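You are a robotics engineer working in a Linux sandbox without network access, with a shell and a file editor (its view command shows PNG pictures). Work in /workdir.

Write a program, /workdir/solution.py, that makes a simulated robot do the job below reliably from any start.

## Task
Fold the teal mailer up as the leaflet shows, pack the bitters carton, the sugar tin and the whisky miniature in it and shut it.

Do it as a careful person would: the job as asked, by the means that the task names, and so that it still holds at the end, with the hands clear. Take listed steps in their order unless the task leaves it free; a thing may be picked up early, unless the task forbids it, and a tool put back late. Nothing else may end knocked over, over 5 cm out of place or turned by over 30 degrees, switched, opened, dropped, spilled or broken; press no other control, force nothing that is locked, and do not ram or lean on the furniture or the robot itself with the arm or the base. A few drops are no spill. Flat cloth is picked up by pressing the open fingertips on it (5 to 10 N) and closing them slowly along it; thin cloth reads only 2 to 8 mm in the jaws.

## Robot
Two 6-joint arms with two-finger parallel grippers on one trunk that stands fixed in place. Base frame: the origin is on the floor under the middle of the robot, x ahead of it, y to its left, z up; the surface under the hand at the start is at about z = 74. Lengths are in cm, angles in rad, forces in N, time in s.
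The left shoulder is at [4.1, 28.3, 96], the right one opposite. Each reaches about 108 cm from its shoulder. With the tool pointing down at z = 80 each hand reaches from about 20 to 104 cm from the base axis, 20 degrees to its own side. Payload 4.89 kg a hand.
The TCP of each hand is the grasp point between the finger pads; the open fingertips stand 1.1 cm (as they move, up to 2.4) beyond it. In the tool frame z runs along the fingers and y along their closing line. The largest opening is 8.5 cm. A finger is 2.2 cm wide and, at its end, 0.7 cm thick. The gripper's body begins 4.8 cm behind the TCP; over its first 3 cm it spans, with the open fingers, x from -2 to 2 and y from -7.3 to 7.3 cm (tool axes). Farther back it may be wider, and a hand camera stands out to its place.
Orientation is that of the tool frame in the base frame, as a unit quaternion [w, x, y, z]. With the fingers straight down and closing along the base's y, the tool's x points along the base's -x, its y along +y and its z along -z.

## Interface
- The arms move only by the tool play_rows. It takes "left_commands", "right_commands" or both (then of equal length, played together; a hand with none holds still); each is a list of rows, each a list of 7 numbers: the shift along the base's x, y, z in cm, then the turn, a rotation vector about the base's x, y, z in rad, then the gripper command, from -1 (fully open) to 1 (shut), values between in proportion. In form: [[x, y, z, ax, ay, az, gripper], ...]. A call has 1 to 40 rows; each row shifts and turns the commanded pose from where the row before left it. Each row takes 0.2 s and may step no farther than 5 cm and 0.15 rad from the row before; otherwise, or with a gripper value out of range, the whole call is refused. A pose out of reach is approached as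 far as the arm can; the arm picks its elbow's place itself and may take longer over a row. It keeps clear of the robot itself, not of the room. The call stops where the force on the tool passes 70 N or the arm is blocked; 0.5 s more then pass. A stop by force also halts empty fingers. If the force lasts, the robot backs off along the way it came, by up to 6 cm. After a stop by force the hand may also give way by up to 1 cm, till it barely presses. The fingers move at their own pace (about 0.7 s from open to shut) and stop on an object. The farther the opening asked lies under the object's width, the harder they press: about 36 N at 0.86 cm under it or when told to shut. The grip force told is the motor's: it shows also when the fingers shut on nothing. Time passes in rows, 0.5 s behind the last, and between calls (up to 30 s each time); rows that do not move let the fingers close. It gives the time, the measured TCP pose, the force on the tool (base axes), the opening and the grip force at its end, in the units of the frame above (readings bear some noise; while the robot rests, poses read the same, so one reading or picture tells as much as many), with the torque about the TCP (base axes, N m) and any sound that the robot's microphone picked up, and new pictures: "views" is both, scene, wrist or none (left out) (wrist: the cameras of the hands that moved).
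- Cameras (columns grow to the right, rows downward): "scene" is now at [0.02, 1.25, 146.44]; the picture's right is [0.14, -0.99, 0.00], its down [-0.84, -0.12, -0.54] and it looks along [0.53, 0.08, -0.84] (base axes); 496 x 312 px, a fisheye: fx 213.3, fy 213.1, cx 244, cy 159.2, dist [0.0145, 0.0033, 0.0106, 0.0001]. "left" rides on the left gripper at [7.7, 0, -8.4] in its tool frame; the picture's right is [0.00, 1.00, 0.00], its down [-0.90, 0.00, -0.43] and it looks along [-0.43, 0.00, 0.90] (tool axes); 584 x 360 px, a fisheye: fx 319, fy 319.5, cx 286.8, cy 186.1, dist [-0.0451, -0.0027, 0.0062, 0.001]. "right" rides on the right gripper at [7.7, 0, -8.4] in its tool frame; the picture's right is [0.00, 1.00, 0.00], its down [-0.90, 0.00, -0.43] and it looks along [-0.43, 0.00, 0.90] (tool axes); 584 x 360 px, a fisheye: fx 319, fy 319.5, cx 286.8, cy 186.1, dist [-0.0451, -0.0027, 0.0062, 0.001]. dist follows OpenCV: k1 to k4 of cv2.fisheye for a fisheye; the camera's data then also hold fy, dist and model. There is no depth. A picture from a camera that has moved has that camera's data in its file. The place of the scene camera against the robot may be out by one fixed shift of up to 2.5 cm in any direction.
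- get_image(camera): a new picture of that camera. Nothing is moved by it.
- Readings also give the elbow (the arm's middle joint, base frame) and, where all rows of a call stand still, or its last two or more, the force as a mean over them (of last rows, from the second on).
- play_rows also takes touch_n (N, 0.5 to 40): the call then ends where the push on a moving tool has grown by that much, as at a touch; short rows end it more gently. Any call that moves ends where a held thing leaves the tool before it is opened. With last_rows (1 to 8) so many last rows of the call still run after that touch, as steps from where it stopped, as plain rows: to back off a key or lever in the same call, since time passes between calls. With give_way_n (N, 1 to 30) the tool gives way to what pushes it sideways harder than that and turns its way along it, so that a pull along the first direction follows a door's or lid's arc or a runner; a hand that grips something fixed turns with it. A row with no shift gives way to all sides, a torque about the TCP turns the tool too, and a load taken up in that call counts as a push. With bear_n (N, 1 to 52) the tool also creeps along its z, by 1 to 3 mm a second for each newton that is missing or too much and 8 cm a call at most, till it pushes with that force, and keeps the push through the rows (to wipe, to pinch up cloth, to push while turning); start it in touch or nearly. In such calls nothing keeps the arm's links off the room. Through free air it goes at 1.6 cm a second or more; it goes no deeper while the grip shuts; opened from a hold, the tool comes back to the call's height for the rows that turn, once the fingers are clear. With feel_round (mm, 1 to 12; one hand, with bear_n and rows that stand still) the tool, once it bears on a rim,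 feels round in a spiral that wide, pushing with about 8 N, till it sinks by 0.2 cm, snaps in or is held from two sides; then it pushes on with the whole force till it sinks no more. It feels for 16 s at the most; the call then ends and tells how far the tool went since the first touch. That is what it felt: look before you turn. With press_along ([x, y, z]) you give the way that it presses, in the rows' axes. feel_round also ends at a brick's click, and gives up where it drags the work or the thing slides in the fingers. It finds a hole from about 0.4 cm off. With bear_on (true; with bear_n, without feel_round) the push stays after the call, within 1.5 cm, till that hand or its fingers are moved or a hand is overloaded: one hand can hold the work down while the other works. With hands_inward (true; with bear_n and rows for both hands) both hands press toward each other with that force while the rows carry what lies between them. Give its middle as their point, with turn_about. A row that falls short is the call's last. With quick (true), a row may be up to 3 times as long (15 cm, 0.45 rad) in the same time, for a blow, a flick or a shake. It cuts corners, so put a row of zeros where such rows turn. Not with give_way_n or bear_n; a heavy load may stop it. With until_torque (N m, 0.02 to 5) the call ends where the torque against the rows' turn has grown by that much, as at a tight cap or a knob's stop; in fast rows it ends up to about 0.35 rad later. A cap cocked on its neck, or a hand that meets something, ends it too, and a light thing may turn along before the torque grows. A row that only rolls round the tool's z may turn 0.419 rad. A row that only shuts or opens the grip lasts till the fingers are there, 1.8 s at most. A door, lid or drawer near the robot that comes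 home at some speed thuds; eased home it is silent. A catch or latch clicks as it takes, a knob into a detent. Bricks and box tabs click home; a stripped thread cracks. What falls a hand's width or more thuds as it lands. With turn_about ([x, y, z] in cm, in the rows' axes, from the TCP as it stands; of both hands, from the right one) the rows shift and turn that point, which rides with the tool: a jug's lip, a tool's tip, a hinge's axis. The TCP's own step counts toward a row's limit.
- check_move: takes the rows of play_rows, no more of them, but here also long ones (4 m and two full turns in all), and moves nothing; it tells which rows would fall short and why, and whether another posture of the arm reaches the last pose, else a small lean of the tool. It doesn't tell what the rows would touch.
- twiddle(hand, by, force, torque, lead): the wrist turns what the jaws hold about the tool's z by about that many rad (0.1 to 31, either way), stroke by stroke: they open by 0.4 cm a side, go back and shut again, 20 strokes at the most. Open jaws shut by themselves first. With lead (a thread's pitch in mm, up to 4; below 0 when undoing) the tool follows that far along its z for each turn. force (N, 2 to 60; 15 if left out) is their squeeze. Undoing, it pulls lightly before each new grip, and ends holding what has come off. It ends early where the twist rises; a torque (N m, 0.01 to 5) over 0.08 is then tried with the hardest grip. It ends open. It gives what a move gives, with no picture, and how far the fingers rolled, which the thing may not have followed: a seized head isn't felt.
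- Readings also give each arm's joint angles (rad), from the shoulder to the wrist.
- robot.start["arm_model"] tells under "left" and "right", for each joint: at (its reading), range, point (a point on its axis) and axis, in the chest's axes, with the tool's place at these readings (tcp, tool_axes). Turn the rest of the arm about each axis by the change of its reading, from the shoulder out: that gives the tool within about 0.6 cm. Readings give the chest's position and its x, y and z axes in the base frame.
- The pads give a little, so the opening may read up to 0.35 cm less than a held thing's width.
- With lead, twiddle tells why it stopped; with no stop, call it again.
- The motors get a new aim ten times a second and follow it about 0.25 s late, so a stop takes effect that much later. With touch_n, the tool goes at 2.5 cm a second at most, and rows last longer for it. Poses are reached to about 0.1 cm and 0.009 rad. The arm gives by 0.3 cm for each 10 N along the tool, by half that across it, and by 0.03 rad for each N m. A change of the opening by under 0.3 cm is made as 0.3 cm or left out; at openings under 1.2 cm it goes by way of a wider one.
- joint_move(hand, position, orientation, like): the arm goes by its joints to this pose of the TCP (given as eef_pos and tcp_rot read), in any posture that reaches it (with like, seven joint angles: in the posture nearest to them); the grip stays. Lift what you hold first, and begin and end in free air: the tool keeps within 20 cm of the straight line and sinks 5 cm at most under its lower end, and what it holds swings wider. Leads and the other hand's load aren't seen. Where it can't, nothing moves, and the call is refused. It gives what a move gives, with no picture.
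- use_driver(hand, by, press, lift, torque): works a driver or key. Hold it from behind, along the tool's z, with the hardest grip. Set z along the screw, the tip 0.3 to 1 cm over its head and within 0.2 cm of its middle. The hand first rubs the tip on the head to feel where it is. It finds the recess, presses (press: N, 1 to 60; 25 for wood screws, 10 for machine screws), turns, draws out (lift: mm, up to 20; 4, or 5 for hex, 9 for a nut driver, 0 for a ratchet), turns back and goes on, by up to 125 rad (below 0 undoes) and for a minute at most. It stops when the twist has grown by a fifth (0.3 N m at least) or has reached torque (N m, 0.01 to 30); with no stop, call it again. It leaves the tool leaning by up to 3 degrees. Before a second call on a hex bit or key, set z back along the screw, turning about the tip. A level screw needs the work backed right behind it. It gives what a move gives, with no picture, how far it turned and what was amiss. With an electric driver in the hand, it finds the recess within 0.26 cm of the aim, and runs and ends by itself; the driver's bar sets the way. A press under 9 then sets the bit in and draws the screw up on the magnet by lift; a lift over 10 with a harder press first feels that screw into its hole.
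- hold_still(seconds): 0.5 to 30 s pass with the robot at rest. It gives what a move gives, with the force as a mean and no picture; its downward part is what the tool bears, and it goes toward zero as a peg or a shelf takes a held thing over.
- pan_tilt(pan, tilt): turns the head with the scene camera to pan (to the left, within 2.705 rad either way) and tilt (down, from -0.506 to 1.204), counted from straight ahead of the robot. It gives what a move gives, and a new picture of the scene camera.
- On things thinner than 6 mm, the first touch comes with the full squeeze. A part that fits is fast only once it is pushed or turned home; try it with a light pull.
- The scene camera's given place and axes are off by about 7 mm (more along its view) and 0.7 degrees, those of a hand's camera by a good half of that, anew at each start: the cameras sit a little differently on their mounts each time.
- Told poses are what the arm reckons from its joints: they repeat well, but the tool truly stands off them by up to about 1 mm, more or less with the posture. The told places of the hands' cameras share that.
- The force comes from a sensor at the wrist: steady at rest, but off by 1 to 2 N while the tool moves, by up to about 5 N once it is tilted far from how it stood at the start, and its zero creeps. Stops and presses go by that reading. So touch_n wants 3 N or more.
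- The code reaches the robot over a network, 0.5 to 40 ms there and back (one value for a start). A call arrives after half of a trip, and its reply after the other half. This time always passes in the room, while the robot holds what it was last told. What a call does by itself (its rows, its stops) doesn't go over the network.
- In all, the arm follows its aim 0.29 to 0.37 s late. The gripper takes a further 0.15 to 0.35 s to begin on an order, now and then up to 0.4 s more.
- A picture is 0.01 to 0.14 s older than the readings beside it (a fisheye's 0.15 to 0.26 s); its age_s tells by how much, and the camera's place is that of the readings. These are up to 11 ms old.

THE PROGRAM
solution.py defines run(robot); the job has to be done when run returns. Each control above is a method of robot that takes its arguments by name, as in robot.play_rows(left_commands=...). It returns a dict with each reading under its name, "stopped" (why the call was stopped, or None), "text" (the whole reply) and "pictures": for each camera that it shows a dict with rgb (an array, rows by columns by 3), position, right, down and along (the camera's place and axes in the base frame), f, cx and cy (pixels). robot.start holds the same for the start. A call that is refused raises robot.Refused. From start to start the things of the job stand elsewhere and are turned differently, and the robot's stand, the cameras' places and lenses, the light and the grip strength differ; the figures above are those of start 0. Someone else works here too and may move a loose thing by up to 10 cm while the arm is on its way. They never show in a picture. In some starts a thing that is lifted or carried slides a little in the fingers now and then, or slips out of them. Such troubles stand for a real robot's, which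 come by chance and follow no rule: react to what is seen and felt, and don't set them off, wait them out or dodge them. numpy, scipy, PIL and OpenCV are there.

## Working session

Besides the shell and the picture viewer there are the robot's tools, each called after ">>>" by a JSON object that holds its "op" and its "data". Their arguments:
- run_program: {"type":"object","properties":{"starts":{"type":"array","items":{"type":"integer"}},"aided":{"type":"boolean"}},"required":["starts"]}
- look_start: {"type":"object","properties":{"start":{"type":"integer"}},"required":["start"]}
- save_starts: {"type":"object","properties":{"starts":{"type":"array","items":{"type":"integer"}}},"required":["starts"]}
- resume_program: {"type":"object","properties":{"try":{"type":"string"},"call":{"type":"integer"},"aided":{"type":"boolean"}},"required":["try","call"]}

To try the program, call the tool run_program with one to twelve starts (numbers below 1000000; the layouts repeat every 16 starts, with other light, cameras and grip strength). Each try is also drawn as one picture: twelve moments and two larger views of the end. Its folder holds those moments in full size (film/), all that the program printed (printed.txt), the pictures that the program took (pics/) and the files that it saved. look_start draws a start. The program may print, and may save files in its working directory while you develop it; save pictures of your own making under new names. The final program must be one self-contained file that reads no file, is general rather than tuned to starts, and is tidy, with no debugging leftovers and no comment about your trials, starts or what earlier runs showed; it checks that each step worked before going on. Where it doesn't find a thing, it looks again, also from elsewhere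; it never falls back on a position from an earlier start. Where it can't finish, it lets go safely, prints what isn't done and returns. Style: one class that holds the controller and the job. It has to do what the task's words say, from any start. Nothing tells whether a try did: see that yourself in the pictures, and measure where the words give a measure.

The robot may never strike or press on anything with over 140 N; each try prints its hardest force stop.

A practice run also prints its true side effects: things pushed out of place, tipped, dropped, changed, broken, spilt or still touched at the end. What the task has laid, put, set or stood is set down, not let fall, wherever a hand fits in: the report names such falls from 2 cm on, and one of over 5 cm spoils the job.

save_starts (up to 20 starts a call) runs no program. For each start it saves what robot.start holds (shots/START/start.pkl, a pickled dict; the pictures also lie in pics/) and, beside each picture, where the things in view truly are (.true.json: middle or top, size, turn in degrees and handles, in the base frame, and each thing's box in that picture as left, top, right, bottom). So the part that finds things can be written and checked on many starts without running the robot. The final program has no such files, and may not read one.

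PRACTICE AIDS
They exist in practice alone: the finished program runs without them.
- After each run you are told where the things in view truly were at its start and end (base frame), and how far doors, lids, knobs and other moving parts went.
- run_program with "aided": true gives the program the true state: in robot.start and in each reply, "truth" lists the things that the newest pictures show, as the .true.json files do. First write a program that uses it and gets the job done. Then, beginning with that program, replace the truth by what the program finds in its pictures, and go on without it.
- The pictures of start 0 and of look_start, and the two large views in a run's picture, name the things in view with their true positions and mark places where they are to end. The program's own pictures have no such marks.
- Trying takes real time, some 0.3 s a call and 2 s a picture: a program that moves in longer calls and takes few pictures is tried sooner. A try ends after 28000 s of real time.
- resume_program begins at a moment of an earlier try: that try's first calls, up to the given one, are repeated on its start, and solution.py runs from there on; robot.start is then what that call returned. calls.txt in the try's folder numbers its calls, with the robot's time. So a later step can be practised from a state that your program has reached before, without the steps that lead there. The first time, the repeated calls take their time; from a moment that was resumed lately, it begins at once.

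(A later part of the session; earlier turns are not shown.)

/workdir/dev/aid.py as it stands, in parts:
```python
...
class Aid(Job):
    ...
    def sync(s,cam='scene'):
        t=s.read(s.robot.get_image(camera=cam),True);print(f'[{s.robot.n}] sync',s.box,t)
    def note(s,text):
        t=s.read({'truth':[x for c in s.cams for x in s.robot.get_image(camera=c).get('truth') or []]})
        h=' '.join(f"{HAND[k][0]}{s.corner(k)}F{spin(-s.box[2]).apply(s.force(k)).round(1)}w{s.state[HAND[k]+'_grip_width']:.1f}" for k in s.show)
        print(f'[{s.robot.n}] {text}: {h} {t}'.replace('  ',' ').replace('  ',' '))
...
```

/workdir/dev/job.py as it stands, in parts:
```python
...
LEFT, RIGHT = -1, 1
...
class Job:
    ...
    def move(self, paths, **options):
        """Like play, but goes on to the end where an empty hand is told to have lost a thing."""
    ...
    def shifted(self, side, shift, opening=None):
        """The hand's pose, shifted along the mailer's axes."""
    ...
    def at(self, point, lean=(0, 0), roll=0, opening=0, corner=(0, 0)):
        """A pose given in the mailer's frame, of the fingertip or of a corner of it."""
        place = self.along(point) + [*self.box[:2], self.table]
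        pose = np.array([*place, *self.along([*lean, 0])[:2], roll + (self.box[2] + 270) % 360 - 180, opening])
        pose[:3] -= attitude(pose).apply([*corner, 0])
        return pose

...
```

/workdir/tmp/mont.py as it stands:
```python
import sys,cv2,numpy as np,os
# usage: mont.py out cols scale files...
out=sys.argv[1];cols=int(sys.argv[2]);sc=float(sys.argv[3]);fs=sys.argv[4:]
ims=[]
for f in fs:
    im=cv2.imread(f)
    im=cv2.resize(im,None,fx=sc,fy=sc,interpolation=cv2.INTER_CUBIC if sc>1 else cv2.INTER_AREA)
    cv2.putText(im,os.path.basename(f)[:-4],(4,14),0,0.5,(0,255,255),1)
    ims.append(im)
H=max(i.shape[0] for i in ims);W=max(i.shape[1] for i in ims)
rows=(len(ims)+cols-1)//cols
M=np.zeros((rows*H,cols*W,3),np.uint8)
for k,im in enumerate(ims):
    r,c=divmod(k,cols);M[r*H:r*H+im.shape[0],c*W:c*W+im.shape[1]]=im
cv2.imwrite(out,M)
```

```bash
cd /workdir; cat dev/job.py; cat dev/aid.py; cat dev/cam.py
```

```text
"""Fold a roll-end mailer, pack three things in it and shut it."""
import re

import cv2
import numpy as np
from scipy.spatial.transform import Rotation as Rot

LEFT, RIGHT = -1, 1
HAND = {LEFT: "left", RIGHT: "right"}
OPEN = 8.5
CARD = 0.28
DOWN = Rot.from_matrix(np.diag([-1.0, 1.0, -1.0]))


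def spin(degrees):
    return Rot.from_euler("z", degrees, degrees=True)


def tip_reach(opening):
    """How far the fingertips stand beyond the TCP."""
    return np.sqrt(5.75 ** 2 - (opening / 2 - 0.57) ** 2) - 3.32


def attitude(pose):
    """A pose is [fingertip x, y, z, lean x, lean y, roll, opening]; the lean is that of the tool's body."""
    return Rot.from_rotvec([-pose[4], pose[3], 0], degrees=True) * spin(pose[5]) * DOWN


def tcp_of(pose):
    return pose[:3] - attitude(pose).apply([0, 0, tip_reach(pose[6])])


class Job:
    def __init__(self, robot):
        self.robot = robot
        self.state = robot.start
        self.aim = {side: self.measured(side) for side in HAND}
        self.table = 74.0
        self.edge = 48.0
        self.box = np.array([60.0, 0.0, -90.0])

    # ------------------------------------------------------------------ arms
    def measured(self, side):
        name = HAND[side]
        w, x, y, z = self.state[name + "_tcp_rot"]
        turn = Rot.from_quat([x, y, z, w])
        back = -turn.apply([0, 0, 1])
        flat = np.hypot(back[0], back[1]) + 1e-9
        lean = back[:2] / flat * np.degrees(np.arctan2(flat, back[2]))
        rest = Rot.from_rotvec([lean[1], -lean[0], 0], degrees=True) * turn * DOWN.inv()
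        opening = float(np.clip(self.state[name + "_grip_width"], 0, OPEN))
        tip = np.array(self.state[name + "_eef_pos"]) - back * tip_reach(opening)
        return np.array([*tip, *lean, rest.as_rotvec(degrees=True)[2], opening])

    def resync(self, side):
        """Take the measured pose for the commanded one; the opening asked stays."""
        pose = self.measured(side)
        opening = self.aim[side][6]
        pose[:3] += attitude(pose).apply([0, 0, tip_reach(opening) - tip_reach(pose[6])])
        pose[6] = opening
        self.aim[side] = pose

    def force(self, side):
        name = HAND[side]
        return np.array(self.state.get(name + "_mean force", self.state[name + "_contact_force"]))

    def play(self, paths, step=4.0, turn=8.0, wait=0, **options):
        """Lead the hands through their poses together; tells why it stopped, if it did."""
        tracks = {side: [] for side in paths}
        last = {side: self.aim[side] for side in paths}
        for k in range(max(map(len, paths.values()))):
            goal = {side: np.array(path[min(k, len(path) - 1)], float) for side, path in paths.items()}
            count = 1
            for side in paths:
                change = goal[side] - last[side]
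                angle = np.linalg.norm(change[3:5]) + abs(change[5])
                count = max(count, np.linalg.norm(change[:3]) / step, angle / turn)
            for side in paths:
                tracks[side] += list(np.linspace(last[side], goal[side], int(np.ceil(count - 1e-6)) + 1)[1:])
            last = goal
        for side in paths:
            tracks[side] += [last[side]] * wait
        done, total = 0, len(next(iter(tracks.values())))
        while done < total:
            part = {side: [self.aim[side]] + track[done:done + 40] for side, track in tracks.items()}
            rows = {HAND[side] + "_commands": self.rows(poses) for side, poses in part.items()}
            self.state = self.robot.play_rows(**rows, **options)
            stopped = self.state["stopped"]
            for side, poses in part.items():
                self.aim[side] = poses[-1]
                error = self.measured(side) - poses[-1]
                give = np.linalg.norm(self.force(side)) / 18
                astray = np.linalg.norm(error[:3]) > 0.15 + give or np.abs(error[3:6]).max() > 0.6 + 6 * give
                if stopped or astray or "bear_n" in options:
                    self.resync(side)
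            if stopped:
                return stopped
            done += 40
        return None

    @staticmethod
    def rows(poses):
        rows = []
        for a, b in zip(poses, poses[1:]):
            turn = (attitude(b) * attitude(a).inv()).as_rotvec()
            rows.append([float(v) for v in (*(tcp_of(b) - tcp_of(a)), *turn, np.clip(1 - 2 * b[6] / OPEN, -1, 1))])
        return rows

    def move(self, paths, **options):
        """Like play, but goes on to the end where an empty hand is told to have lost a thing."""
        stopped = self.play(paths, **options)
        for _ in range(3):
            if not stopped or "left the tool" not in stopped:
                break
            side = next(iter(paths))
            nearest = np.argmin([np.linalg.norm((p - self.aim[side])[:3]) for p in paths[side]])
            paths = {side: path[min(nearest, len(path) - 1):] for side, path in paths.items()}
            stopped = self.play(paths, **options)
        return stopped

    def shifted(self, side, shift, opening=None):
        """The hand's pose, shifted along the mailer's axes."""
        pose = self.aim[side].copy()
        pose[:3] += self.along(shift)
        if opening is not None:
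            pose[:3] += attitude(pose).apply([0, 0, tip_reach(opening) - tip_reach(pose[6])])
            pose[6] = opening
        return pose

    def along(self, vector):
        return spin(self.box[2]).apply(vector)

    def local(self, point):
        return spin(-self.box[2]).apply(point[:3] - np.array([*self.box[:2], self.table]))

    def at(self, point, lean=(0, 0), roll=0, opening=0, corner=(0, 0)):
        """A pose given in the mailer's frame, of the fingertip or of a corner of it."""
        place = self.along(point) + [*self.box[:2], self.table]
        pose = np.array([*place, *self.along([*lean, 0])[:2], roll + (self.box[2] + 270) % 360 - 180, opening])
        pose[:3] -= attitude(pose).apply([*corner, 0])
        return pose

    def corner(self, side, corner=(0, 0)):
        """Where a corner of the fingertip is in the mailer's frame."""
        pose = self.measured(side)
        return self.local(pose[:3] + attitude(pose).apply([*corner, 0]))

    def touch(self, side, shift, force=3.5, step=0.3):
        return self.play({side: [self.shifted(side, shift)]}, step=step, touch_n=force) is not None

    def hold_down(self, side, force):
        self.play({side: [self.shifted(side, [0, 0, -1.0])]}, step=0.4, touch_n=4)
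        self.play({side: [self.aim[side]]}, wait=3, bear_n=force, bear_on=True, press_along=[0, 0, -1])

    def note(self, text):
        pass

    # --------------------------------------------------------------- folding
    def brink(self):
        """The mailer's Y at which the table ends."""
        return self.local(np.array([self.edge, self.box[1], self.table]))[1]

    def raise_back_wall(self):
        """Tip the blank over the table's edge to get a finger under the lid, then swing the lid over."""
        def presser(y, z, lean):
            return self.at([2.5, y, z], (0, -lean), 0, OPEN, (1.1, 0))

        def fork(point, angle=0):
            opening = np.interp(angle, [20, 80], [OPEN, 3])
            bearing = np.interp(angle, [20, 70], [20, 0])
            lean = -62 * np.array([np.cos(np.radians(bearing)), np.sin(np.radians(bearing))])
            return self.at(point, lean, bearing - 0.85 * angle, opening, (0, opening / 2))

        def behind(angle):
            a = np.radians(angle)
            gap = 0.3 + 0.9 * max(0, np.cos(a))
            return fork([-5.6, 5.66 + 20 * np.cos(a) + gap * np.sin(a), 20 * np.sin(a) - gap * np.cos(a)], angle)

        dip = (11 + self.brink()) * np.tan(np.radians(16))
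        self.move({RIGHT: [presser(-11, 8, 30), presser(-11, 1, 30)], LEFT: [fork([-14, 25.5, 10]), fork([-14, 25.5, 2.2])]})
        self.move({RIGHT: [presser(-11, CARD - dip, 30)]}, step=0.3, wait=2)
        self.note("tipped")
        self.move({LEFT: [fork([-5.6, 25.5, 2.2])]}, step=2)
        self.note("under")
        self.move({RIGHT: [presser(-11, 0.8, 30), presser(-9, 2.5, 35), presser(-4, 2.5, 45), presser(-4, 1.2, 45)]}, step=1)
        self.note("resting")
        self.hold_down(RIGHT, 25)
        self.note("held")
        path = [behind(angle) for angle in np.linspace(12, 138, 15)]
        self.move({LEFT: path[:4]}, step=3)
        self.note("39")
        self.move({LEFT: path[4:10]}, step=3)
        self.note("93")
        self.move({LEFT: path[10:]}, step=2, wait=25)
        self.note("over")
        self.move({LEFT: path[:6:-1]}, step=4)
        self.move({LEFT: [self.shifted(LEFT, [-10, 0, 5])]})
        self.note("back")

    def raise_front_wall(self):
        """Catch the overhanging front wall from below and fold it well past upright."""
        lean = 28

        def pusher(angle, off=0.0):
            a, t = np.radians([angle, lean])
            out = np.array([0, -np.cos(a), np.sin(a)])
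            inward = np.array([0, np.sin(t), -np.cos(t)]) if angle < 90 - lean else -out
            point = np.array([-5, -5.66 - off, 0]) + 6.42 * out + 1.5 * inward
            return self.at(point, (0, -lean), 0, 0, (-1.1, 0))

        def presser(y, z, lean):
            return self.at([3.5, y, z], (0, -lean), 0, OPEN)

        self.move({RIGHT: [self.shifted(RIGHT, [0, 0, 2]), presser(2.3, 3, 5), presser(2.3, 1.2, 5)],
                   LEFT: [self.at([-16, -12, 20], (-20, -10)), self.at([-8, -15, 6], (0, -lean)), pusher(-3, 2)]})
        self.hold_down(RIGHT, 25)
        self.note("held")
        path = [pusher(angle) for angle in np.linspace(-3, 145, 20)]
        self.move({LEFT: path}, step=0.7, wait=2)
        self.note("over")
        self.robot.hold_still(seconds=8)
        self.move({LEFT: path[:7:-1]}, step=2)
        self.move({LEFT: [self.shifted(LEFT, [-3, -2, 6])]})
        self.note("back")

    def hold_base(self, side):
        """Press the base down from one side, out of the other hand's way."""
        def presser(z):
            return self.at([4 * side, 0.2, z], (15 * side, 0), 90 * side, 2.5)

        self.move({side: [presser(10), presser(1.3)]})
        self.hold_down(side, 25)

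    def swing_in(self, side, hinge, facing, leans, radius, peak):
        """Poses that lead a fingertip round an upright hinge, so that it folds the flap on it far inward."""
        path = []
        for angle in np.linspace(-10, peak, 13):
            a = np.radians(angle)
            out = np.array([side * np.cos(a), facing * np.sin(a), 0])
            behind = np.array([side * np.sin(a), -facing * np.cos(a), 0])
            gap = 0.14 + 1.1 * abs(behind[0]) + 1.2 * abs(behind[1])
            lean = [np.interp(angle, [45, 95, 150], leans[axis]) for axis in (0, 1)]
            path.append(self.at(hinge + radius * out + gap * behind, (side * lean[0], lean[1]), 90 * side))
        return path

    def fold_ears(self, side):
        """Fold both ears of one side so far in that they spring back square."""
        for facing, leans in ((-1, ([36, 30, 10], [0, -18, -25])), (1, ([12, 12, 8], [-8, 0, 4]))):
            path = self.swing_in(side, np.array([side * 8.98, -facing * 6.2, 1.4]), facing, leans, 4.2, 152)
            start = path[0].copy()
            start[:3] += self.along([side * 5, 0, 3])
            self.move({side: [self.at([side * 19, 0, 8], (side * 30, 0), 90 * side), start, path[0]]})
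            self.move({side: path[:5]}, step=1.2)
            self.note("ear 44")
            self.move({side: path[5:]}, step=1.2)
            self.note("ear over")
            self.robot.hold_still(seconds=6)
            self.move({side: path[:4:-1]}, step=2)
            self.note("ear back")
        self.move({side: [self.shifted(side, [4, 0, 10])]})

    def roll_side_wall(self, side):
        """Lift the side flap at its overhanging edge, roll it over the ears and squeeze its tabs home."""
        def rod(angle, y=-4.05):
            a = np.radians(angle)
            x, z = 9.33 + 11.4 * np.cos(a) + 1.4 * np.sin(a), 11.4 * np.sin(a) - 2.3 * np.cos(a)
            return self.at([side * x, y, z], (0, -25), 0, 0, (-1.1, 0))

        def jaws(inner, outer, y=-0.5, tilt=0):
            span = np.subtract(outer, inner)
            opening = np.linalg.norm(span)
            lean = np.degrees(np.arctan2(-span[1], span[0] + 1e-9))
            return self.at([side * inner[0], y, inner[1]], (side * lean, -tilt), 0, opening, (0, side * opening / 2))

        self.move({side: [self.at([side * 21, -6, 12], (0, -20)), self.at([side * 21, -8.5, 4], (0, -25)), rod(-2, -7), rod(-2)]})
        self.move({side: [rod(angle) for angle in np.linspace(5, 91, 9)]}, step=1.5)
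        self.note("upright")
        for p, y, tilt in [((8.2, 11.6), -3.5, 15), ((6.4, 10.8), -2, 7), ((4.9, 9.4), -0.5, 0), ((4.4, 8.0), -0.5, 0)]:
            self.move({side: [jaws(p, p, y, tilt)]}, step=0.7)
            self.note("over")
        self.move({side: [jaws((4.4, 8.0), (x, 8.0)) for x in np.linspace(5, 11.8, 6)]}, wait=2)
        self.move({side: [jaws((4.6, 7.8), (11.4, 5.4)), jaws((4.8, 6.6), (10.4, 4.6))]}, step=0.4, wait=2)
        self.note("straddled")
        for inner, outer in (((5.0, 5.2), (10.0, 3.7)), ((5.6, 3.6), (9.7, 2.6)), ((7, 2), (9.55, 2)), ((8, 2), (9.5, 2)), ((8.75, 2), (9.25, 2))):
            stopped = self.move({side: [jaws(inner, outer)]}, step=0.25, wait=3, touch_n=20)
            self.note("down")
            if stopped:
                return
        self.move({side: [self.shifted(side, [0, 0, 0], 3.5)]}, wait=3)
        self.note("released")
        self.move({side: [self.shifted(side, [0, 0, 9])]})
        self.note("clear")
import sys, numpy as np
from job import *
np.set_printoptions(precision=2,suppress=True,linewidth=200)
SH={'front wall':'F','back wall':'B','lid':'Lid','tuck flap':'T','left outer wall':'LO','left wall top':'LT','left inner wall':'LI','right outer wall':'RO','right wall top':'RT','right inner wall':'RI','left front ear':'LFe','right front ear':'RFe','left back ear':'LBe','right back ear':'RBe','left lid wing':'LW','right lid wing':'RW'}
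class Counter:
    def __init__(s,r): s.r=r;s.n=0;s.start=r.start;s.Refused=r.Refused
    def __getattr__(s,k):
        f=getattr(s.r,k)
        def g(**kw):
            s.n+=1;out=f(**kw)
            extra=[l for l in out.get('text','').split('\n') if any(w in l for w in('sound','heard','click','short','blocked','reach','passed','near')) and k!='check_move']
            if extra: print('   !',s.n,' | '.join(extra)[:200])
            return out
        return g
class Aid(Job):
    cams=('scene',);show=(LEFT,RIGHT)
    def __init__(s,robot):
        super().__init__(Counter(robot));s.T={};s.last={};s.read(robot.start,True)
    def read(s,st,frame=False):
        T={t['name']:t for t in st.get('truth') or []};s.T.update(T);out=''
        if 'teal mailer' in T:
            m=T['teal mailer'];b=np.array([*m['centre'][:2],m['yaw']])
            if frame: s.box=b
            elif np.abs(b-s.box).max()>.15 or m['tilt']: out+=f"box{b} t{m['tilt']} "
        return out+' '.join(f"{v}={T['teal mailer '+k]['now']:.0f}" for k,v in SH.items() if 'teal mailer '+k in T and abs(T['teal mailer '+k]['now'])>1.5)
    def sync(s,cam='scene'):
        t=s.read(s.robot.get_image(camera=cam),True);print(f'[{s.robot.n}] sync',s.box,t)
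    def note(s,text):
        t=s.read({'truth':[x for c in s.cams for x in s.robot.get_image(camera=c).get('truth') or []]})
        h=' '.join(f"{HAND[k][0]}{s.corner(k)}F{spin(-s.box[2]).apply(s.force(k)).round(1)}w{s.state[HAND[k]+'_grip_width']:.1f}" for k in s.show)
        print(f'[{s.robot.n}] {text}: {h} {t}'.replace('  ',' ').replace('  ',' '))
    def drag2(s,goal,n=20,px=13):
        b0=s.box.copy();P=lambda k,z:s.at([k*px,0,z],(0,0),0,OPEN)
        s.move({k:[P(k,5),P(k,.7)] for k in HAND})
        s.play({k:[s.shifted(k,[0,0,-.5])] for k in HAND},step=.3,wait=4,bear_n=n,press_along=[0,0,-1])
        z={k:s.corner(k)[2] for k in HAND};Q={LEFT:[],RIGHT:[]}
        for t in np.linspace(0,1.16,5)[1:]:
            s.box=b0+t*(np.array(goal)-b0)
            for k in HAND:Q[k].append(P(k,z[k]))
        s.play(Q,step=2,bear_n=n,press_along=[0,0,-1])
        s.move({k:[s.shifted(k,[0,0,8])] for k in HAND})
    def check(s,paths,n=12):
        rows={HAND[k]+'_commands':s.rows([s.aim[k]]+[q for a,b in zip([s.aim[k]]+P,P) for q in np.linspace(a,b,n+1)[1:]]) for k,P in paths.items()}
        return s.robot.check_move(**rows)
import json, numpy as np, cv2
def load(path):
    c=json.load(open(path.replace('.png','.json')))
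    c={k:(np.array(v) if isinstance(v,list) else v) for k,v in c.items()}
    c['rgb']=cv2.imread(path)[:,:,::-1].copy()
    return c
def project(c,P):
    d=np.asarray(P,float)-c['position']
    x,y,z=d@c['right'],d@c['down'],d@c['along']
    r=np.hypot(x,y)+1e-12; t=np.arctan2(r,z); k=c['dist']; t2=t*t
    td=t*(1+t2*(k[0]+t2*(k[1]+t2*(k[2]+t2*k[3]))))
    return np.stack([c['cx']+c['f']*td*x/r,c['cy']+c['fy']*td*y/r],-1)
def rays(c,uv):
    uv=np.asarray(uv,float)
    x=(uv[...,0]-c['cx'])/c['f'];y=(uv[...,1]-c['cy'])/c['fy']
    td=np.hypot(x,y)+1e-12;t=td.copy();k=c['dist']
    for _ in range(8):
        t2=t*t;t=td/(1+t2*(k[0]+t2*(k[1]+t2*(k[2]+t2*k[3]))))
    s=np.sin(t)/td
    return (x*s)[...,None]*c['right']+(y*s)[...,None]*c['down']+np.cos(t)[...,None]*c['along']
def ortho(c,origin,yaw,x0,x1,y0,y1,res,z):
    xs=np.arange(x0,x1,res);ys=np.arange(y1,y0,-res)
    X,Y=np.meshgrid(xs,ys);cs,sn=np.cos(yaw),np.sin(yaw)
    P=np.stack([origin[0]+cs*X-sn*Y,origin[1]+sn*X+cs*Y,np.full_like(X,z)],-1)
    uv=project(c,P).astype(np.float32)
    return cv2.remap(c['rgb'],uv[...,0],uv[...,1],cv2.INTER_CUBIC)
```

```bash
cd /workdir; ls runs; cat runs/022_start0/printed.txt; ls runs/022_start0/pics | tail -30; ls runs/022_start0
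```

```text
002_start0
003_start0
004_start0
005_start0
006_start0
007_start0
008_start0
009_start0
010_start0
011_start0
012_start0
013_start0
014_start0
015_start0
016_start0
017_start0
018_start0
019_start0
020_start0
021_start0
022_start0
[7] ear 44: r[13.3 4.41 1.49]F[2. 2. 0.2]w0.0 F=84 B=80 LFe=-6 RFe=-6 RBe=35
[9] ear over: r[6.12 2.6 1.43]F[ 1.7 -0.8 1. ]w0.0 F=78 B=72 LFe=-6 RFe=-6 RBe=143
[12] ear back: r[12.8 3.45 1.39]F[1.5 0.9 0.1]w0.0 F=77 B=72 LFe=-6 RFe=-6 RBe=84
[15] ear 44: r[13.29 -4.75 1.53]F[ 0.9 -1.2 0.8]w0.0 F=91 B=72 LFe=-6 RFe=28 RBe=84
[17] ear over: r[ 6.09 -2.86 1.64]F[1.9 0.9 4.2]w0.0 F=84 B=71 LFe=-6 RFe=161 RBe=84
[20] ear back: r[12.74 -3.77 1.55]F[1.1 0.8 0.7]w0.0 F=76 B=71 LFe=-6 RFe=95 RBe=84
[22] sync [ 51.    3.1 -91. ] F=76 B=71 LFe=-6 RFe=95
[26] upright: r[10.47 -5.13 10.93]F[ 2. -0.7 0.3]w0.0 box[ 51.2 3.1 -90. ] t0 F=76 B=71 RO=85 RT=5 RI=4 LFe=-6 RFe=95
[29] over: r[ 8.15 -3.7 11.48]F[ 3.6 -5.8 -0.7]w0.0 box[ 52.1 3. -84. ] t0 F=76 B=70 RO=94 RT=10 RI=8 LFe=-6 RFe=109 RBe=102
[32] over: r[ 6.49 -2.31 10.64]F[ 5.8 -8.7 1.3]w0.0 box[ 53.2 3. -77. ] t0 F=75 B=69 RO=98 RT=22 RI=13 LFe=-6 RFe=132 RBe=115
[35] over: r[ 4.86 -0.57 9.33]F[ 1.9 -0.7 2.3]w0.0 box[ 53.9 3. -72. ] t0 F=73 B=67 RO=98 RT=45 RI=13 LFe=-6 RFe=127 RBe=113
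[38] over: r[ 4.31 -0.51 7.97]F[0.8 0.2 2.5]w0.0 box[ 53.9 3. -72. ] t0 F=72 B=66 RO=98 RT=58 RI=14 LFe=-6 RFe=122 RBe=115
[42] straddled: r[ 7.76 -0.45 5.76]F[8.8 1. 6.6]w6.2 box[ 53.8 3. -72. ] t0 F=77 B=65 RO=92 RT=63 RI=28 LFe=-6 RFe=104 RBe=102
[45] down: r[ 7.83 -0.42 4.87]F[14.2 0.1 12.4]w5.5 box[ 53.8 3.1 -72. ] t0 F=81 B=65 RO=94 RT=54 RI=52 LFe=-6 RFe=121 RBe=105
[48] down: r[ 8.29 -0.29 4.44]F[ 7.3 -1.6 1.4]w4.6 box[ 53.8 3.1 -72. ] t0 F=80 B=65 RO=93 RT=24 RI=96 LFe=-6 RFe=109 RBe=98
092_right.json
092_right.png
094_scene.json
094_scene.png
095_right.json
095_right.png
097_scene.json
097_scene.png
098_right.json
098_right.png
100_scene.json
100_scene.png
101_right.json
101_right.png
103_scene.json
103_scene.png
104_right.json
104_right.png
107_scene.json
107_scene.png
108_right.json
108_right.png
110_scene.json
110_scene.png
111_right.json
111_right.png
113_scene.json
113_scene.png
114_right.json
114_right.png
calls.txt
film
film.png
pics
printed.txt
solution.py
```

View /workdir/start0/pics/000_scene.png

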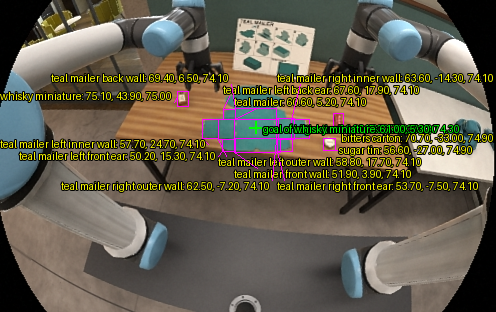

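```bash
cd /workdir; python3 tmp/mont.py tmp/m.png 3 0.9 runs/022_start0/pics/092_right.png runs/022_start0/pics/098_right.png runs/022_start0/pics/104_right.png runs/022_start0/pics/108_right.png runs/022_start0/pics/111_right.png runs/022_start0/pics/114_right.png; cat shots/0/pics/000_scene.true.json | head -150
```

```text
{"time_s": 0.0, "things": [{"name": "teal mailer", "centre": [60.6, 5.2, 74.1], "size": [18.6, 11.3, 0.3], "yaw": -81.0, "tilt": 0, "foot_top_z": [74.0, 74.3], "box": [234, 119, 278, 138]}, {"name": "bitters carton", "centre": [70.7, -33.0, 74.9], "size": [8.5, 3.4, 1.8], "yaw": -9.0, "tilt": 0, "foot_top_z": [74.0, 75.8], "box": [333, 113, 343, 130]}, {"name": "teal mailer inside", "top": [61.0, 5.3, 74.3], "size": [14.2, 8.6], "yaw": -81.0}, {"name": "sugar tin", "centre": [56.6, -27.0, 74.9], "size": [5.2, 5.2, 1.8], "yaw": -95.0, "tilt": 0, "foot_top_z": [74.0, 75.8], "box": [323, 138, 335, 150]}, {"name": "whisky miniature", "centre": [75.1, 43.9, 75.0], "size": [9.6, 4.4, 2.1], "yaw": 24.0, "tilt": 0, "foot_top_z": [74.0, 76.1], "box": [177, 91, 188, 106]}, {"name": "teal mailer left inner wall", "centre": [57.7, 24.7, 74.1], "handles": [[57.3, 27.1, 74.1]], "moves": "turns", "axis": [0.99, 0.15, 0.0], "pivot": [58.2, 21.5, 74.1], "now": 0.0, "shut_open": [90.0, 0.0], "box": [202, 119, 218, 138]}, {"name": "teal mailer left wall top", "centre": [58.2, 21.2, 74.1], "moves": "turns", "axis": [0.99, 0.15, 0.0], "pivot": [58.3, 20.9, 74.1], "now": 0.0, "shut_open": [90.0, 0.0]}, {"name": "teal mailer left front ear", "centre": [50.2, 15.3, 74.1], "handles": [[50.3, 17.3, 74.1]], "moves": "turns", "axis": [0.99, 0.15, 0.0], "pivot": [50.4, 12.8, 74.1], "now": -0.0, "shut_open": [90.0, 0.0], "box": [222, 139, 235, 151]}, {"name": "teal mailer left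 outer wall", "centre": [58.8, 17.7, 74.1], "moves": "turns", "axis": [0.99, 0.15, 0.0], "pivot": [59.2, 14.4, 74.1], "now": -0.0, "shut_open": [90.0, 0.0], "box": [218, 119, 234, 139]}, {"name": "teal mailer left back ear", "centre": [67.6, 17.9, 74.1], "handles": [[66.9, 19.8, 74.1]], "moves": "turns", "axis": [0.99, 0.15, 0.0], "pivot": [68.2, 15.4, 74.1], "now": 0.0, "shut_open": [90.0, 0.0], "box": [223, 109, 235, 119]}, {"name": "teal mailer front wall", "centre": [51.9, 3.9, 74.1], "moves": "turns", "axis": [-0.15, 0.99, 0.0], "pivot": [55.0, 4.4, 74.1], "now": 0.0, "shut_open": [90.0, 0.0], "box": [234, 138, 280, 152]}, {"name": "teal mailer right inner wall", "centre": [63.6, -14.3, 74.1], "handles": [[63.9, -16.7, 74.1]], "moves": "turns", "axis": [-0.99, -0.15, 0.0], "pivot": [63.1, -11.1, 74.1], "now": 0.0, "shut_open": [90.0, 0.0], "box": [291, 119, 309, 138]}, {"name": "teal mailer right front ear", "centre": [53.7, -7.5, 74.1], "handles": [[54.4, -9.3, 74.1]], "moves": "turns", "axis": [-0.99, -0.15, 0.0], "pivot": [53.1, -5.0, 74.1], "now": -0.0, "shut_open": [90.0, 0.0], "box": [277, 138, 292, 151]}, {"name": "teal mailer right wall top", "centre": [63.0, -10.8, 74.1], "moves": "turns", "axis": [-0.99, -0.15, 0.0], "pivot": [63.0, -10.4, 74.1], "now": 0.0, "shut_open": [90.0, 0.0]}, {"name": "teal mailer back wall", "centre": [69.4, 6.5, 74.1], "moves": "turns", "axis": [0.15, -0.99, 0.0], "pivot": [66.2, 6.1, 74.1], "now": -0.0, "shut_open": [90.0, 0.0], "box": [235, 108, 276, 119]}, {"name": "teal mailer right outer wall", "centre": [62.5, -7.2, 74.1], "moves": "turns", "axis": [-0.99, -0.15, 0.0], "pivot": [62.0, -4.0, 74.1], "now": -0.0, "shut_open": [90.0, 0.0], "box": [276, 118, 294, 139]}]}
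```

View /workdir/tmp/m.png

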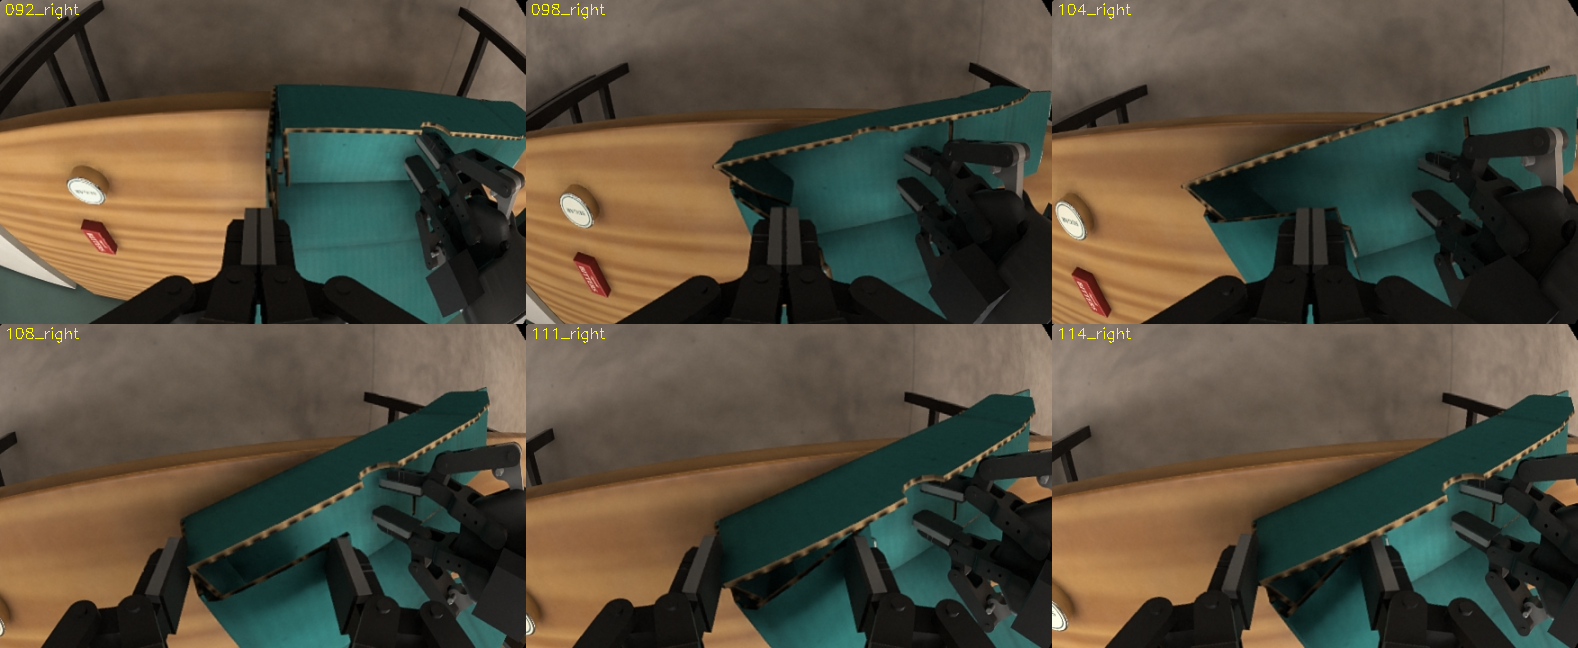

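```bash
cd /workdir; cat runs/017_start0/printed.txt; tail -8 runs/022_start0/calls.txt | cut -c1-200; sed -n 64,72p runs/022_start0/calls.txt | cut -c1-200
cat > solution.py <<'E'
import sys; sys.path.insert(0,'/workdir/dev')
from aid import *
def run(robot):
    j=Aid(robot); side=RIGHT
    j.show=(RIGHT,)
    j.sync()
    j.aim[RIGHT][6]=0
    j.move({side:[j.shifted(side,[2,0,-.2]),j.shifted(side,[4,-.5,-.8]),j.shifted(side,[6,-3,-1.5]),j.shifted(side,[13,-3,-1.5])]})
    j.note('off')
    def jaws(x,z,w):
        return j.at([side*x,0,z],(0,0),0,w,(0,side*w/2))
    def up(a):
        a=np.radians(a); return jaws(9.33+13.5*np.cos(a)+1.5,13.5*np.sin(a)-1.8,6)
    def over(phi,r=4.5):
        p=np.radians(phi)
        H=np.array([9.33-.67*np.sin(p/2),6.64+.67*np.cos(p/2)])
        rr=r+(.8 if phi<90 else 0)
        c=H+rr*np.array([-np.sin(p),np.cos(p)])+.14*np.array([np.cos(p),np.sin(p)])
        x=c[0]+(np.interp(phi,[0,35],[1.35,.8]) if phi<90 else 0)
        w=np.interp(phi,[95,115],[6,0]); w=max(w,9.55-x)
        return jaws(x,c[1],w)
    j.move({side:[up(30)]+[up(a) for a in (40,50,60,70,80,89)]},step=2)
    j.cams=('scene','right')
    j.note('up')
    for ph in ((10,20,30),(40,50,60),(70,80,89),(100,110),(120,130),(140,150),(160,170),(175,180)):
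        st=j.move({side:[over(p) for p in ph]},step=.5,wait=2,touch_n=20)
        if ph[-1]>=130: j.cams=('scene','right','left')
        j.note(f'phi {ph[-1]}')
        if st: print(st);break
    j.move({side:[j.shifted(side,[0,0,0],0)]},wait=4)
    j.note('squeezed')
    j.move({side:[j.shifted(side,[0,0,0],3)]},wait=4)
    j.note('released')
E
```

```text
[3] tipped: l[-12.11 26.21 5.95]F[-0.9 -2.9 -0.9] r[ 2.45 -9.97 0.05]F[1.4 0.1 2.6] box[ 55.8 2.9 -90. ] t11 F=-4
[5] under: l[-3.78 26.26 5.95]F[-1.6 -2.6 -0.6] r[ 2.45 -9.99 0.05]F[-0. -0.4 2.4] box[ 55.8 2.9 -90. ] t11 F=-4
[7] resting: l[-3.74 26.24 5.96]F[-1.3 -2.7 -1. ] r[ 2.5 -3.14 2.04]F[ 2. -1.2 0. ] box[ 55.9 2.9 -90. ] t6 
[10] held: l[-3.75 26.21 5.98]F[-1.8 -2.9 -1.6] r[ 2.52 -3.1 1.01]F[ 3.5 0.3 19.2] B=8 Lid=5
[12] 39: l[-3.96 20.39 14.34]F[-1.2 -2.6 -2.1] r[ 2.52 -3.09 1.01]F[ 4.5 0.1 25.1] box[ 56. 2.9 -91. ] t0 B=32 Lid=11
[14] 93: l[-5.49 3.49 20.23]F[-0.7 -1.6 -0.9] r[ 2.52 -3.09 1.01]F[ 4.1 -0.3 25.7] box[ 56. 2.9 -91. ] t0 B=87 Lid=10
[16] over: l[ -6.01 -10.04 13.36]F[-0.8 4. 8.6] r[ 2.5 -3.13 1.02]F[ 4. -1.1 24.3] B=133 Lid=6
[19] back: l[-15.27 9.9 24.84]F[-0.6 -3.1 -0.3] r[ 2.49 -3.11 1.01]F[ 4.4 -2.2 25.4] B=73
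85 148.7 s get_image
86 148.8 s get_image
87 151.1 s play_rows
88 151.1 s get_image
89 151.1 s get_image
90 153.1 s play_rows
91 153.1 s get_image
92 153.2 s get_image
64 125.9 s get_image
65 128.0 s play_rows
66 128.1 s get_image
67 133.6 s play_rows
68 137.7 s play_rows
69 137.7 s get_image
70 137.8 s get_image
71 139.4 s play_rows
72 139.5 s get_image
```

>>> {"op": "resume_program", "data": {"try": "022_start0", "call": 70, "aided": true}}

```text
start 0: the program ran to its end; ended at 167 s after 42 calls; force stops 0; side effects: wj gift is still touched; wj gift right side is still touched; wj gift right inner is still touched; picture: runs/023_start0/film.png
truly, at the start (base frame, cm): teal mailer middle [60.6, 5.2, 74.1], turned -81.0 degrees; bitters carton middle [70.7, -33.0, 74.9], turned -9.0 degrees; teal mailer inside top [61.0, 5.3, 74.3], turned -81.0 degrees; sugar tin middle [56.6, -27.0, 74.9], turned -95.0 degrees; whisky miniature middle [75.1, 43.9, 75.0], turned 24.0 degrees; teal mailer left inner wall middle [57.7, 24.7, 74.1], turned to 0.0 degrees (shut 90.0, open 0.0); teal mailer left wall top middle [58.2, 21.2, 74.1], turned to 0.0 degrees (shut 90.0, open 0.0); teal mailer left front ear middle [50.2, 15.3, 74.1], turned to -0.0 degrees (shut 90.0, open 0.0); teal mailer left outer wall middle [58.8, 17.7, 74.1], turned to -0.0 degrees (shut 90.0, open 0.0); teal mailer left back ear middle [67.6, 17.9, 74.1], turned to 0.0 degrees (shut 90.0, open 0.0); teal mailer front wall middle [51.9, 3.9, 74.1], turned to 0.0 degrees (shut 90.0, open 0.0); teal mailer right inner wall middle [63.6, -14.3, 74.1], turned to 0.0 degrees (shut 90.0, open 0.0); teal mailer right front ear middle [53.7, -7.5, 74.1], turned to -0.0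 degrees (shut 90.0, open 0.0); teal mailer right wall top middle [63.0, -10.8, 74.1], turned to 0.0 degrees (shut 90.0, open 0.0); teal mailer back wall middle [69.4, 6.5, 74.1], turned to -0.0 degrees (shut 90.0, open 0.0); teal mailer right outer wall middle [62.5, -7.2, 74.1], turned to -0.0 degrees (shut 90.0, open 0.0)
truly, at the end (base frame, cm): teal mailer middle [51.3, 3.0, 74.1], turned -90.0 degrees; bitters carton middle [70.7, -33.0, 74.9], turned -9.0 degrees; teal mailer inside top [51.7, 3.0, 74.3], turned -90.0 degrees; sugar tin middle [56.6, -27.0, 74.9], turned -95.0 degrees; teal mailer right inner wall middle [51.3, -4.1, 78.7], turned to 109.2 degrees (shut 90.0, open 0.0); teal mailer right wall top middle [51.3, -6.2, 80.9], turned to 33.2 degrees (shut 90.0, open 0.0); teal mailer right outer wall middle [51.3, -6.4, 77.4], turned to 89.3 degrees (shut 90.0, open 0.0); teal mailer right front ear middle [47.4, -6.0, 77.8], turned to 89.8 degrees (shut 90.0, open 0.0); teal mailer back wall middle [57.9, 3.0, 77.3], turned to 71.9 degrees (shut 90.0, open 0.0); teal mailer front wall middle [44.9, 2.9, 77.3], turned to 76.8 degrees (shut 90.0, open 0.0); teal mailer left outer wall middle [51.2, 15.6, 74.2], turned to 0.1 degrees (shut 90.0, open 0.0); teal mailer left back ear middle [57.8, 14.5, 77.1], turned to 0.0 degrees (shut 90.0, open 0.0); teal mailer left front ear middle [44.6, 14.4, 77.1], turned to -6.0 degrees (shut 90.0, open 0.0); teal mailer right lid wing middle [60.7, -7.6, 85.6], turned to 0.0 degrees (shut 90.0, open 0.0); teal mailer left wall top middle [51.1, 19.2, 74.2], turned to -0.2 degrees (shut 90.0, open 0.0); teal mailer lid middle [60.6, 3.0, 85.5], turned to -0.1 degrees (shut 90.0, open 0.0)
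truly, parts that move: teal mailer left inner wall turns from 90 (shut) to 0 (open) degrees: 0 at the start, 0 to 0.2 on the way, 0.2 at the end; teal mailer left wall top turns from 90 (shut) to 0 (open) degrees: 0 at the start, -0.2 to 0 on the way, -0.2 at the end; teal mailer left front ear turns from 90 (shut) to 0 (open) degrees: -0 at the start, -6 to -0 on the way, -6 at the end; teal mailer left outer wall turns from 90 (shut) to 0 (open) degrees: -0 at the start, -0 to 0.1 on the way, 0.1 at the end; teal mailer left back ear turns from 90 (shut) to 0 (open) degrees: 0 at the start, 0 to 0 on the way, 0 at the end; teal mailer front wall turns from 90 (shut) to 0 (open) degrees: 0 at the start, 0 to 90.7 on the way, 76.8 at the end; teal mailer right inner wall turns from 90 (shut) to 0 (open) degrees: 0 at the start, 0 to 113.9 on the way, 109.2 at the end; teal mailer right front ear turns from 90 (shut) to 0 (open) degrees: -0 at the start, -6.5 to 160.7 on the way, 89.8 at the end
[1] sync [ 51.2   3.1 -90. ] F=76 B=71 RO=85 RT=5 RI=4 LFe=-6 RFe=95
[3] off: r[23.35 -8.49 9.34]F[ 0.9 -0. 1.1]w0.0 F=76 B=71 LFe=-6 RFe=95 RBe=84
[6] up: r[14.05 0.08 11.67]F[0.8 0.7 0.5]w6.0 F=76 B=71 RO=85 RT=5 RI=4 LFe=-6 RFe=95 RBe=88
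[9] phi 30: r[10.55 0.06 11.92]F[1.3 0.8 1.5]w6.0 F=76 B=71 RO=93 RT=12 RI=11 LFe=-6 RFe=103 RBe=99
[12] phi 60: r[ 8.3 0.03 10.04]F[0.5 0.3 2.7]w6.0 F=76 B=71 RO=94 RT=36 RI=14 LFe=-6 RFe=107 RBe=102
[15] phi 89: r[7.37 0.04 7.38]F[0.9 1.6 3. ]w6.0 F=76 B=71 RO=93 RT=60 RI=23 LFe=-6 RFe=103 RBe=106
[18] phi 110: r[7.07 0.07 5.75]F[0.1 1.1 4. ]w5.1 F=77 B=71 RO=94 RT=53 RI=52 LFe=-6 RFe=105 RBe=106
[22] phi 130: r[7.32 0.12 4.3 ]F[-0.8 0.3 5.2]w4.3 F=76 B=70 RO=92 RT=42 RI=86 LFe=-6 RFe=100 RBe=99
[26] phi 150: r[7.73 0.12 3.72]F[-3.2 -1.2 19. ]w3.5 F=76 B=70 RO=90 RT=35 RI=105 LFe=-6 RFe=92
[30] phi 170: r[7.94 0.14 3.43]F[-14.7 -3.9 25. ]w3.1 F=76 B=71 RO=90 RT=34 RI=113 LFe=-6 RFe=90
[34] phi 180: r[8.13 0.16 3.25]F[-22.8 -1.4 23.4]w2.9 F=77 B=71 RO=90 RT=36 RI=114 LFe=-6 RFe=90
[38] squeezed: r[8.17 0.16 3.22]F[-21.3 -1.1 22.3]w2.9 F=77 B=71 RO=90 RT=37 RI=114 LFe=-6 RFe=90
[42] released: r[7.92 0.19 3.49]F[-3.2 0.8 4. ]w3.5 F=77 B=72 RO=89 RT=33 RI=109 LFe=-6 RFe=90
```

```bash
cd /workdir; ls runs/023_start0/pics/*.png | tail -22 | tr '\n' ' '; P=runs/023_start0/pics; python3 tmp/mont.py tmp/m.png 2 1.3 $P/092_left.png $P/100_left.png $P/091_right.png $P/099_right.png
```

```text
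runs/023_start0/pics/110_scene.png runs/023_start0/pics/111_right.png runs/023_start0/pics/113_scene.png runs/023_start0/pics/114_right.png runs/023_start0/pics/116_scene.png runs/023_start0/pics/117_right.png runs/023_start0/pics/118_left.png runs/023_start0/pics/120_scene.png runs/023_start0/pics/121_right.png runs/023_start0/pics/122_left.png runs/023_start0/pics/124_scene.png runs/023_start0/pics/125_right.png runs/023_start0/pics/126_left.png runs/023_start0/pics/128_scene.png runs/023_start0/pics/129_right.png runs/023_start0/pics/130_left.png runs/023_start0/pics/132_scene.png runs/023_start0/pics/133_right.png runs/023_start0/pics/134_left.png runs/023_start0/pics/136_scene.png runs/023_start0/pics/137_right.png runs/023_start0/pics/138_left.png [ WARN:0@0.008] global loadsave.cpp:275 findDecoder imread_('runs/023_start0/pics/092_left.png'): can't open/read file: check file path/integrity
Traceback (most recent call last):
  File "/workdir/tmp/mont.py", line 7, in <module>
    im=cv2.resize(im,None,fx=sc,fy=sc,interpolation=cv2.INTER_CUBIC if sc>1 else cv2.INTER_AREA)
cv2.error: OpenCV(4.12.0) /io/opencv/modules/imgproc/src/resize.cpp:4208: error: (-215:Assertion failed) !ssize.empty() in function 'resize'
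```

View /workdir/tmp/m.png

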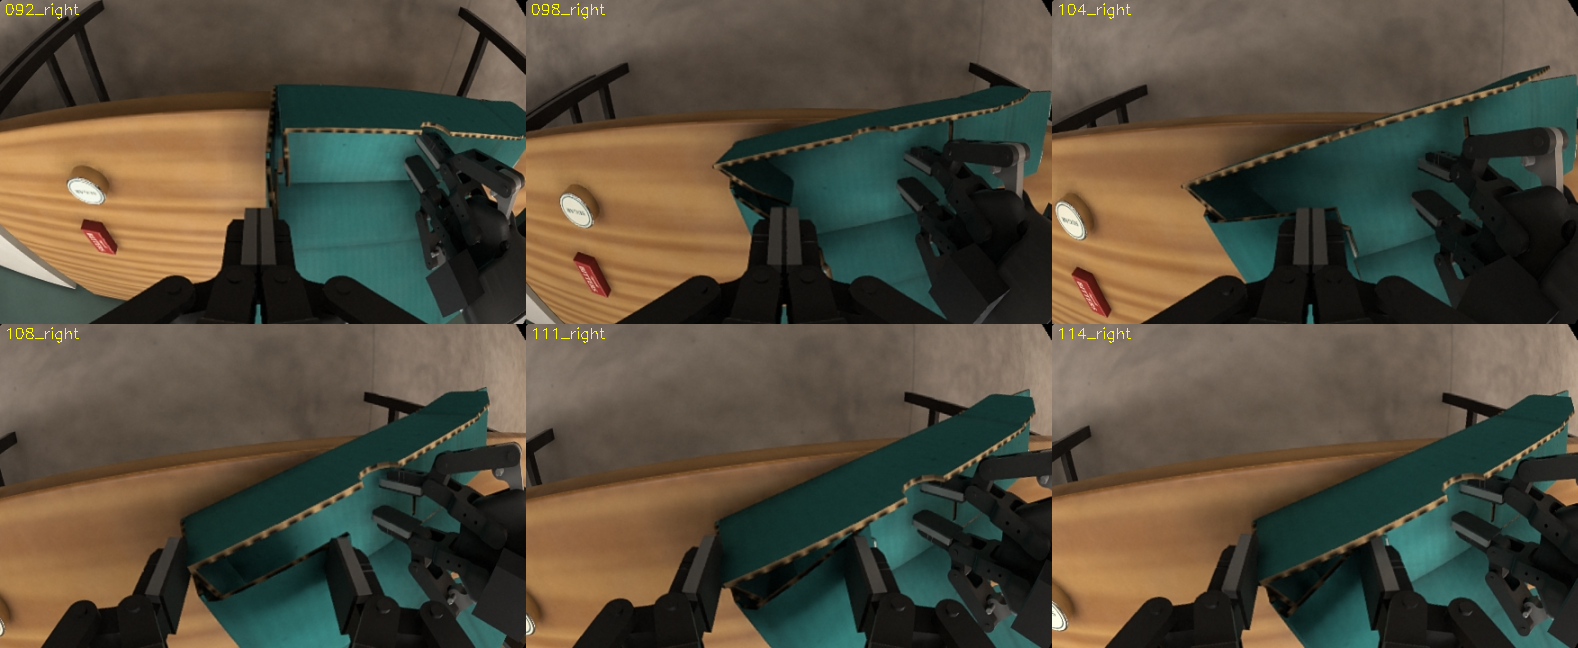

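```bash
cd /workdir; P=runs/023_start0/pics; python3 tmp/mont.py tmp/m.png 2 1.3 $P/118_left.png $P/130_left.png $P/117_right.png $P/129_right.png
```

```text
(no output)
```

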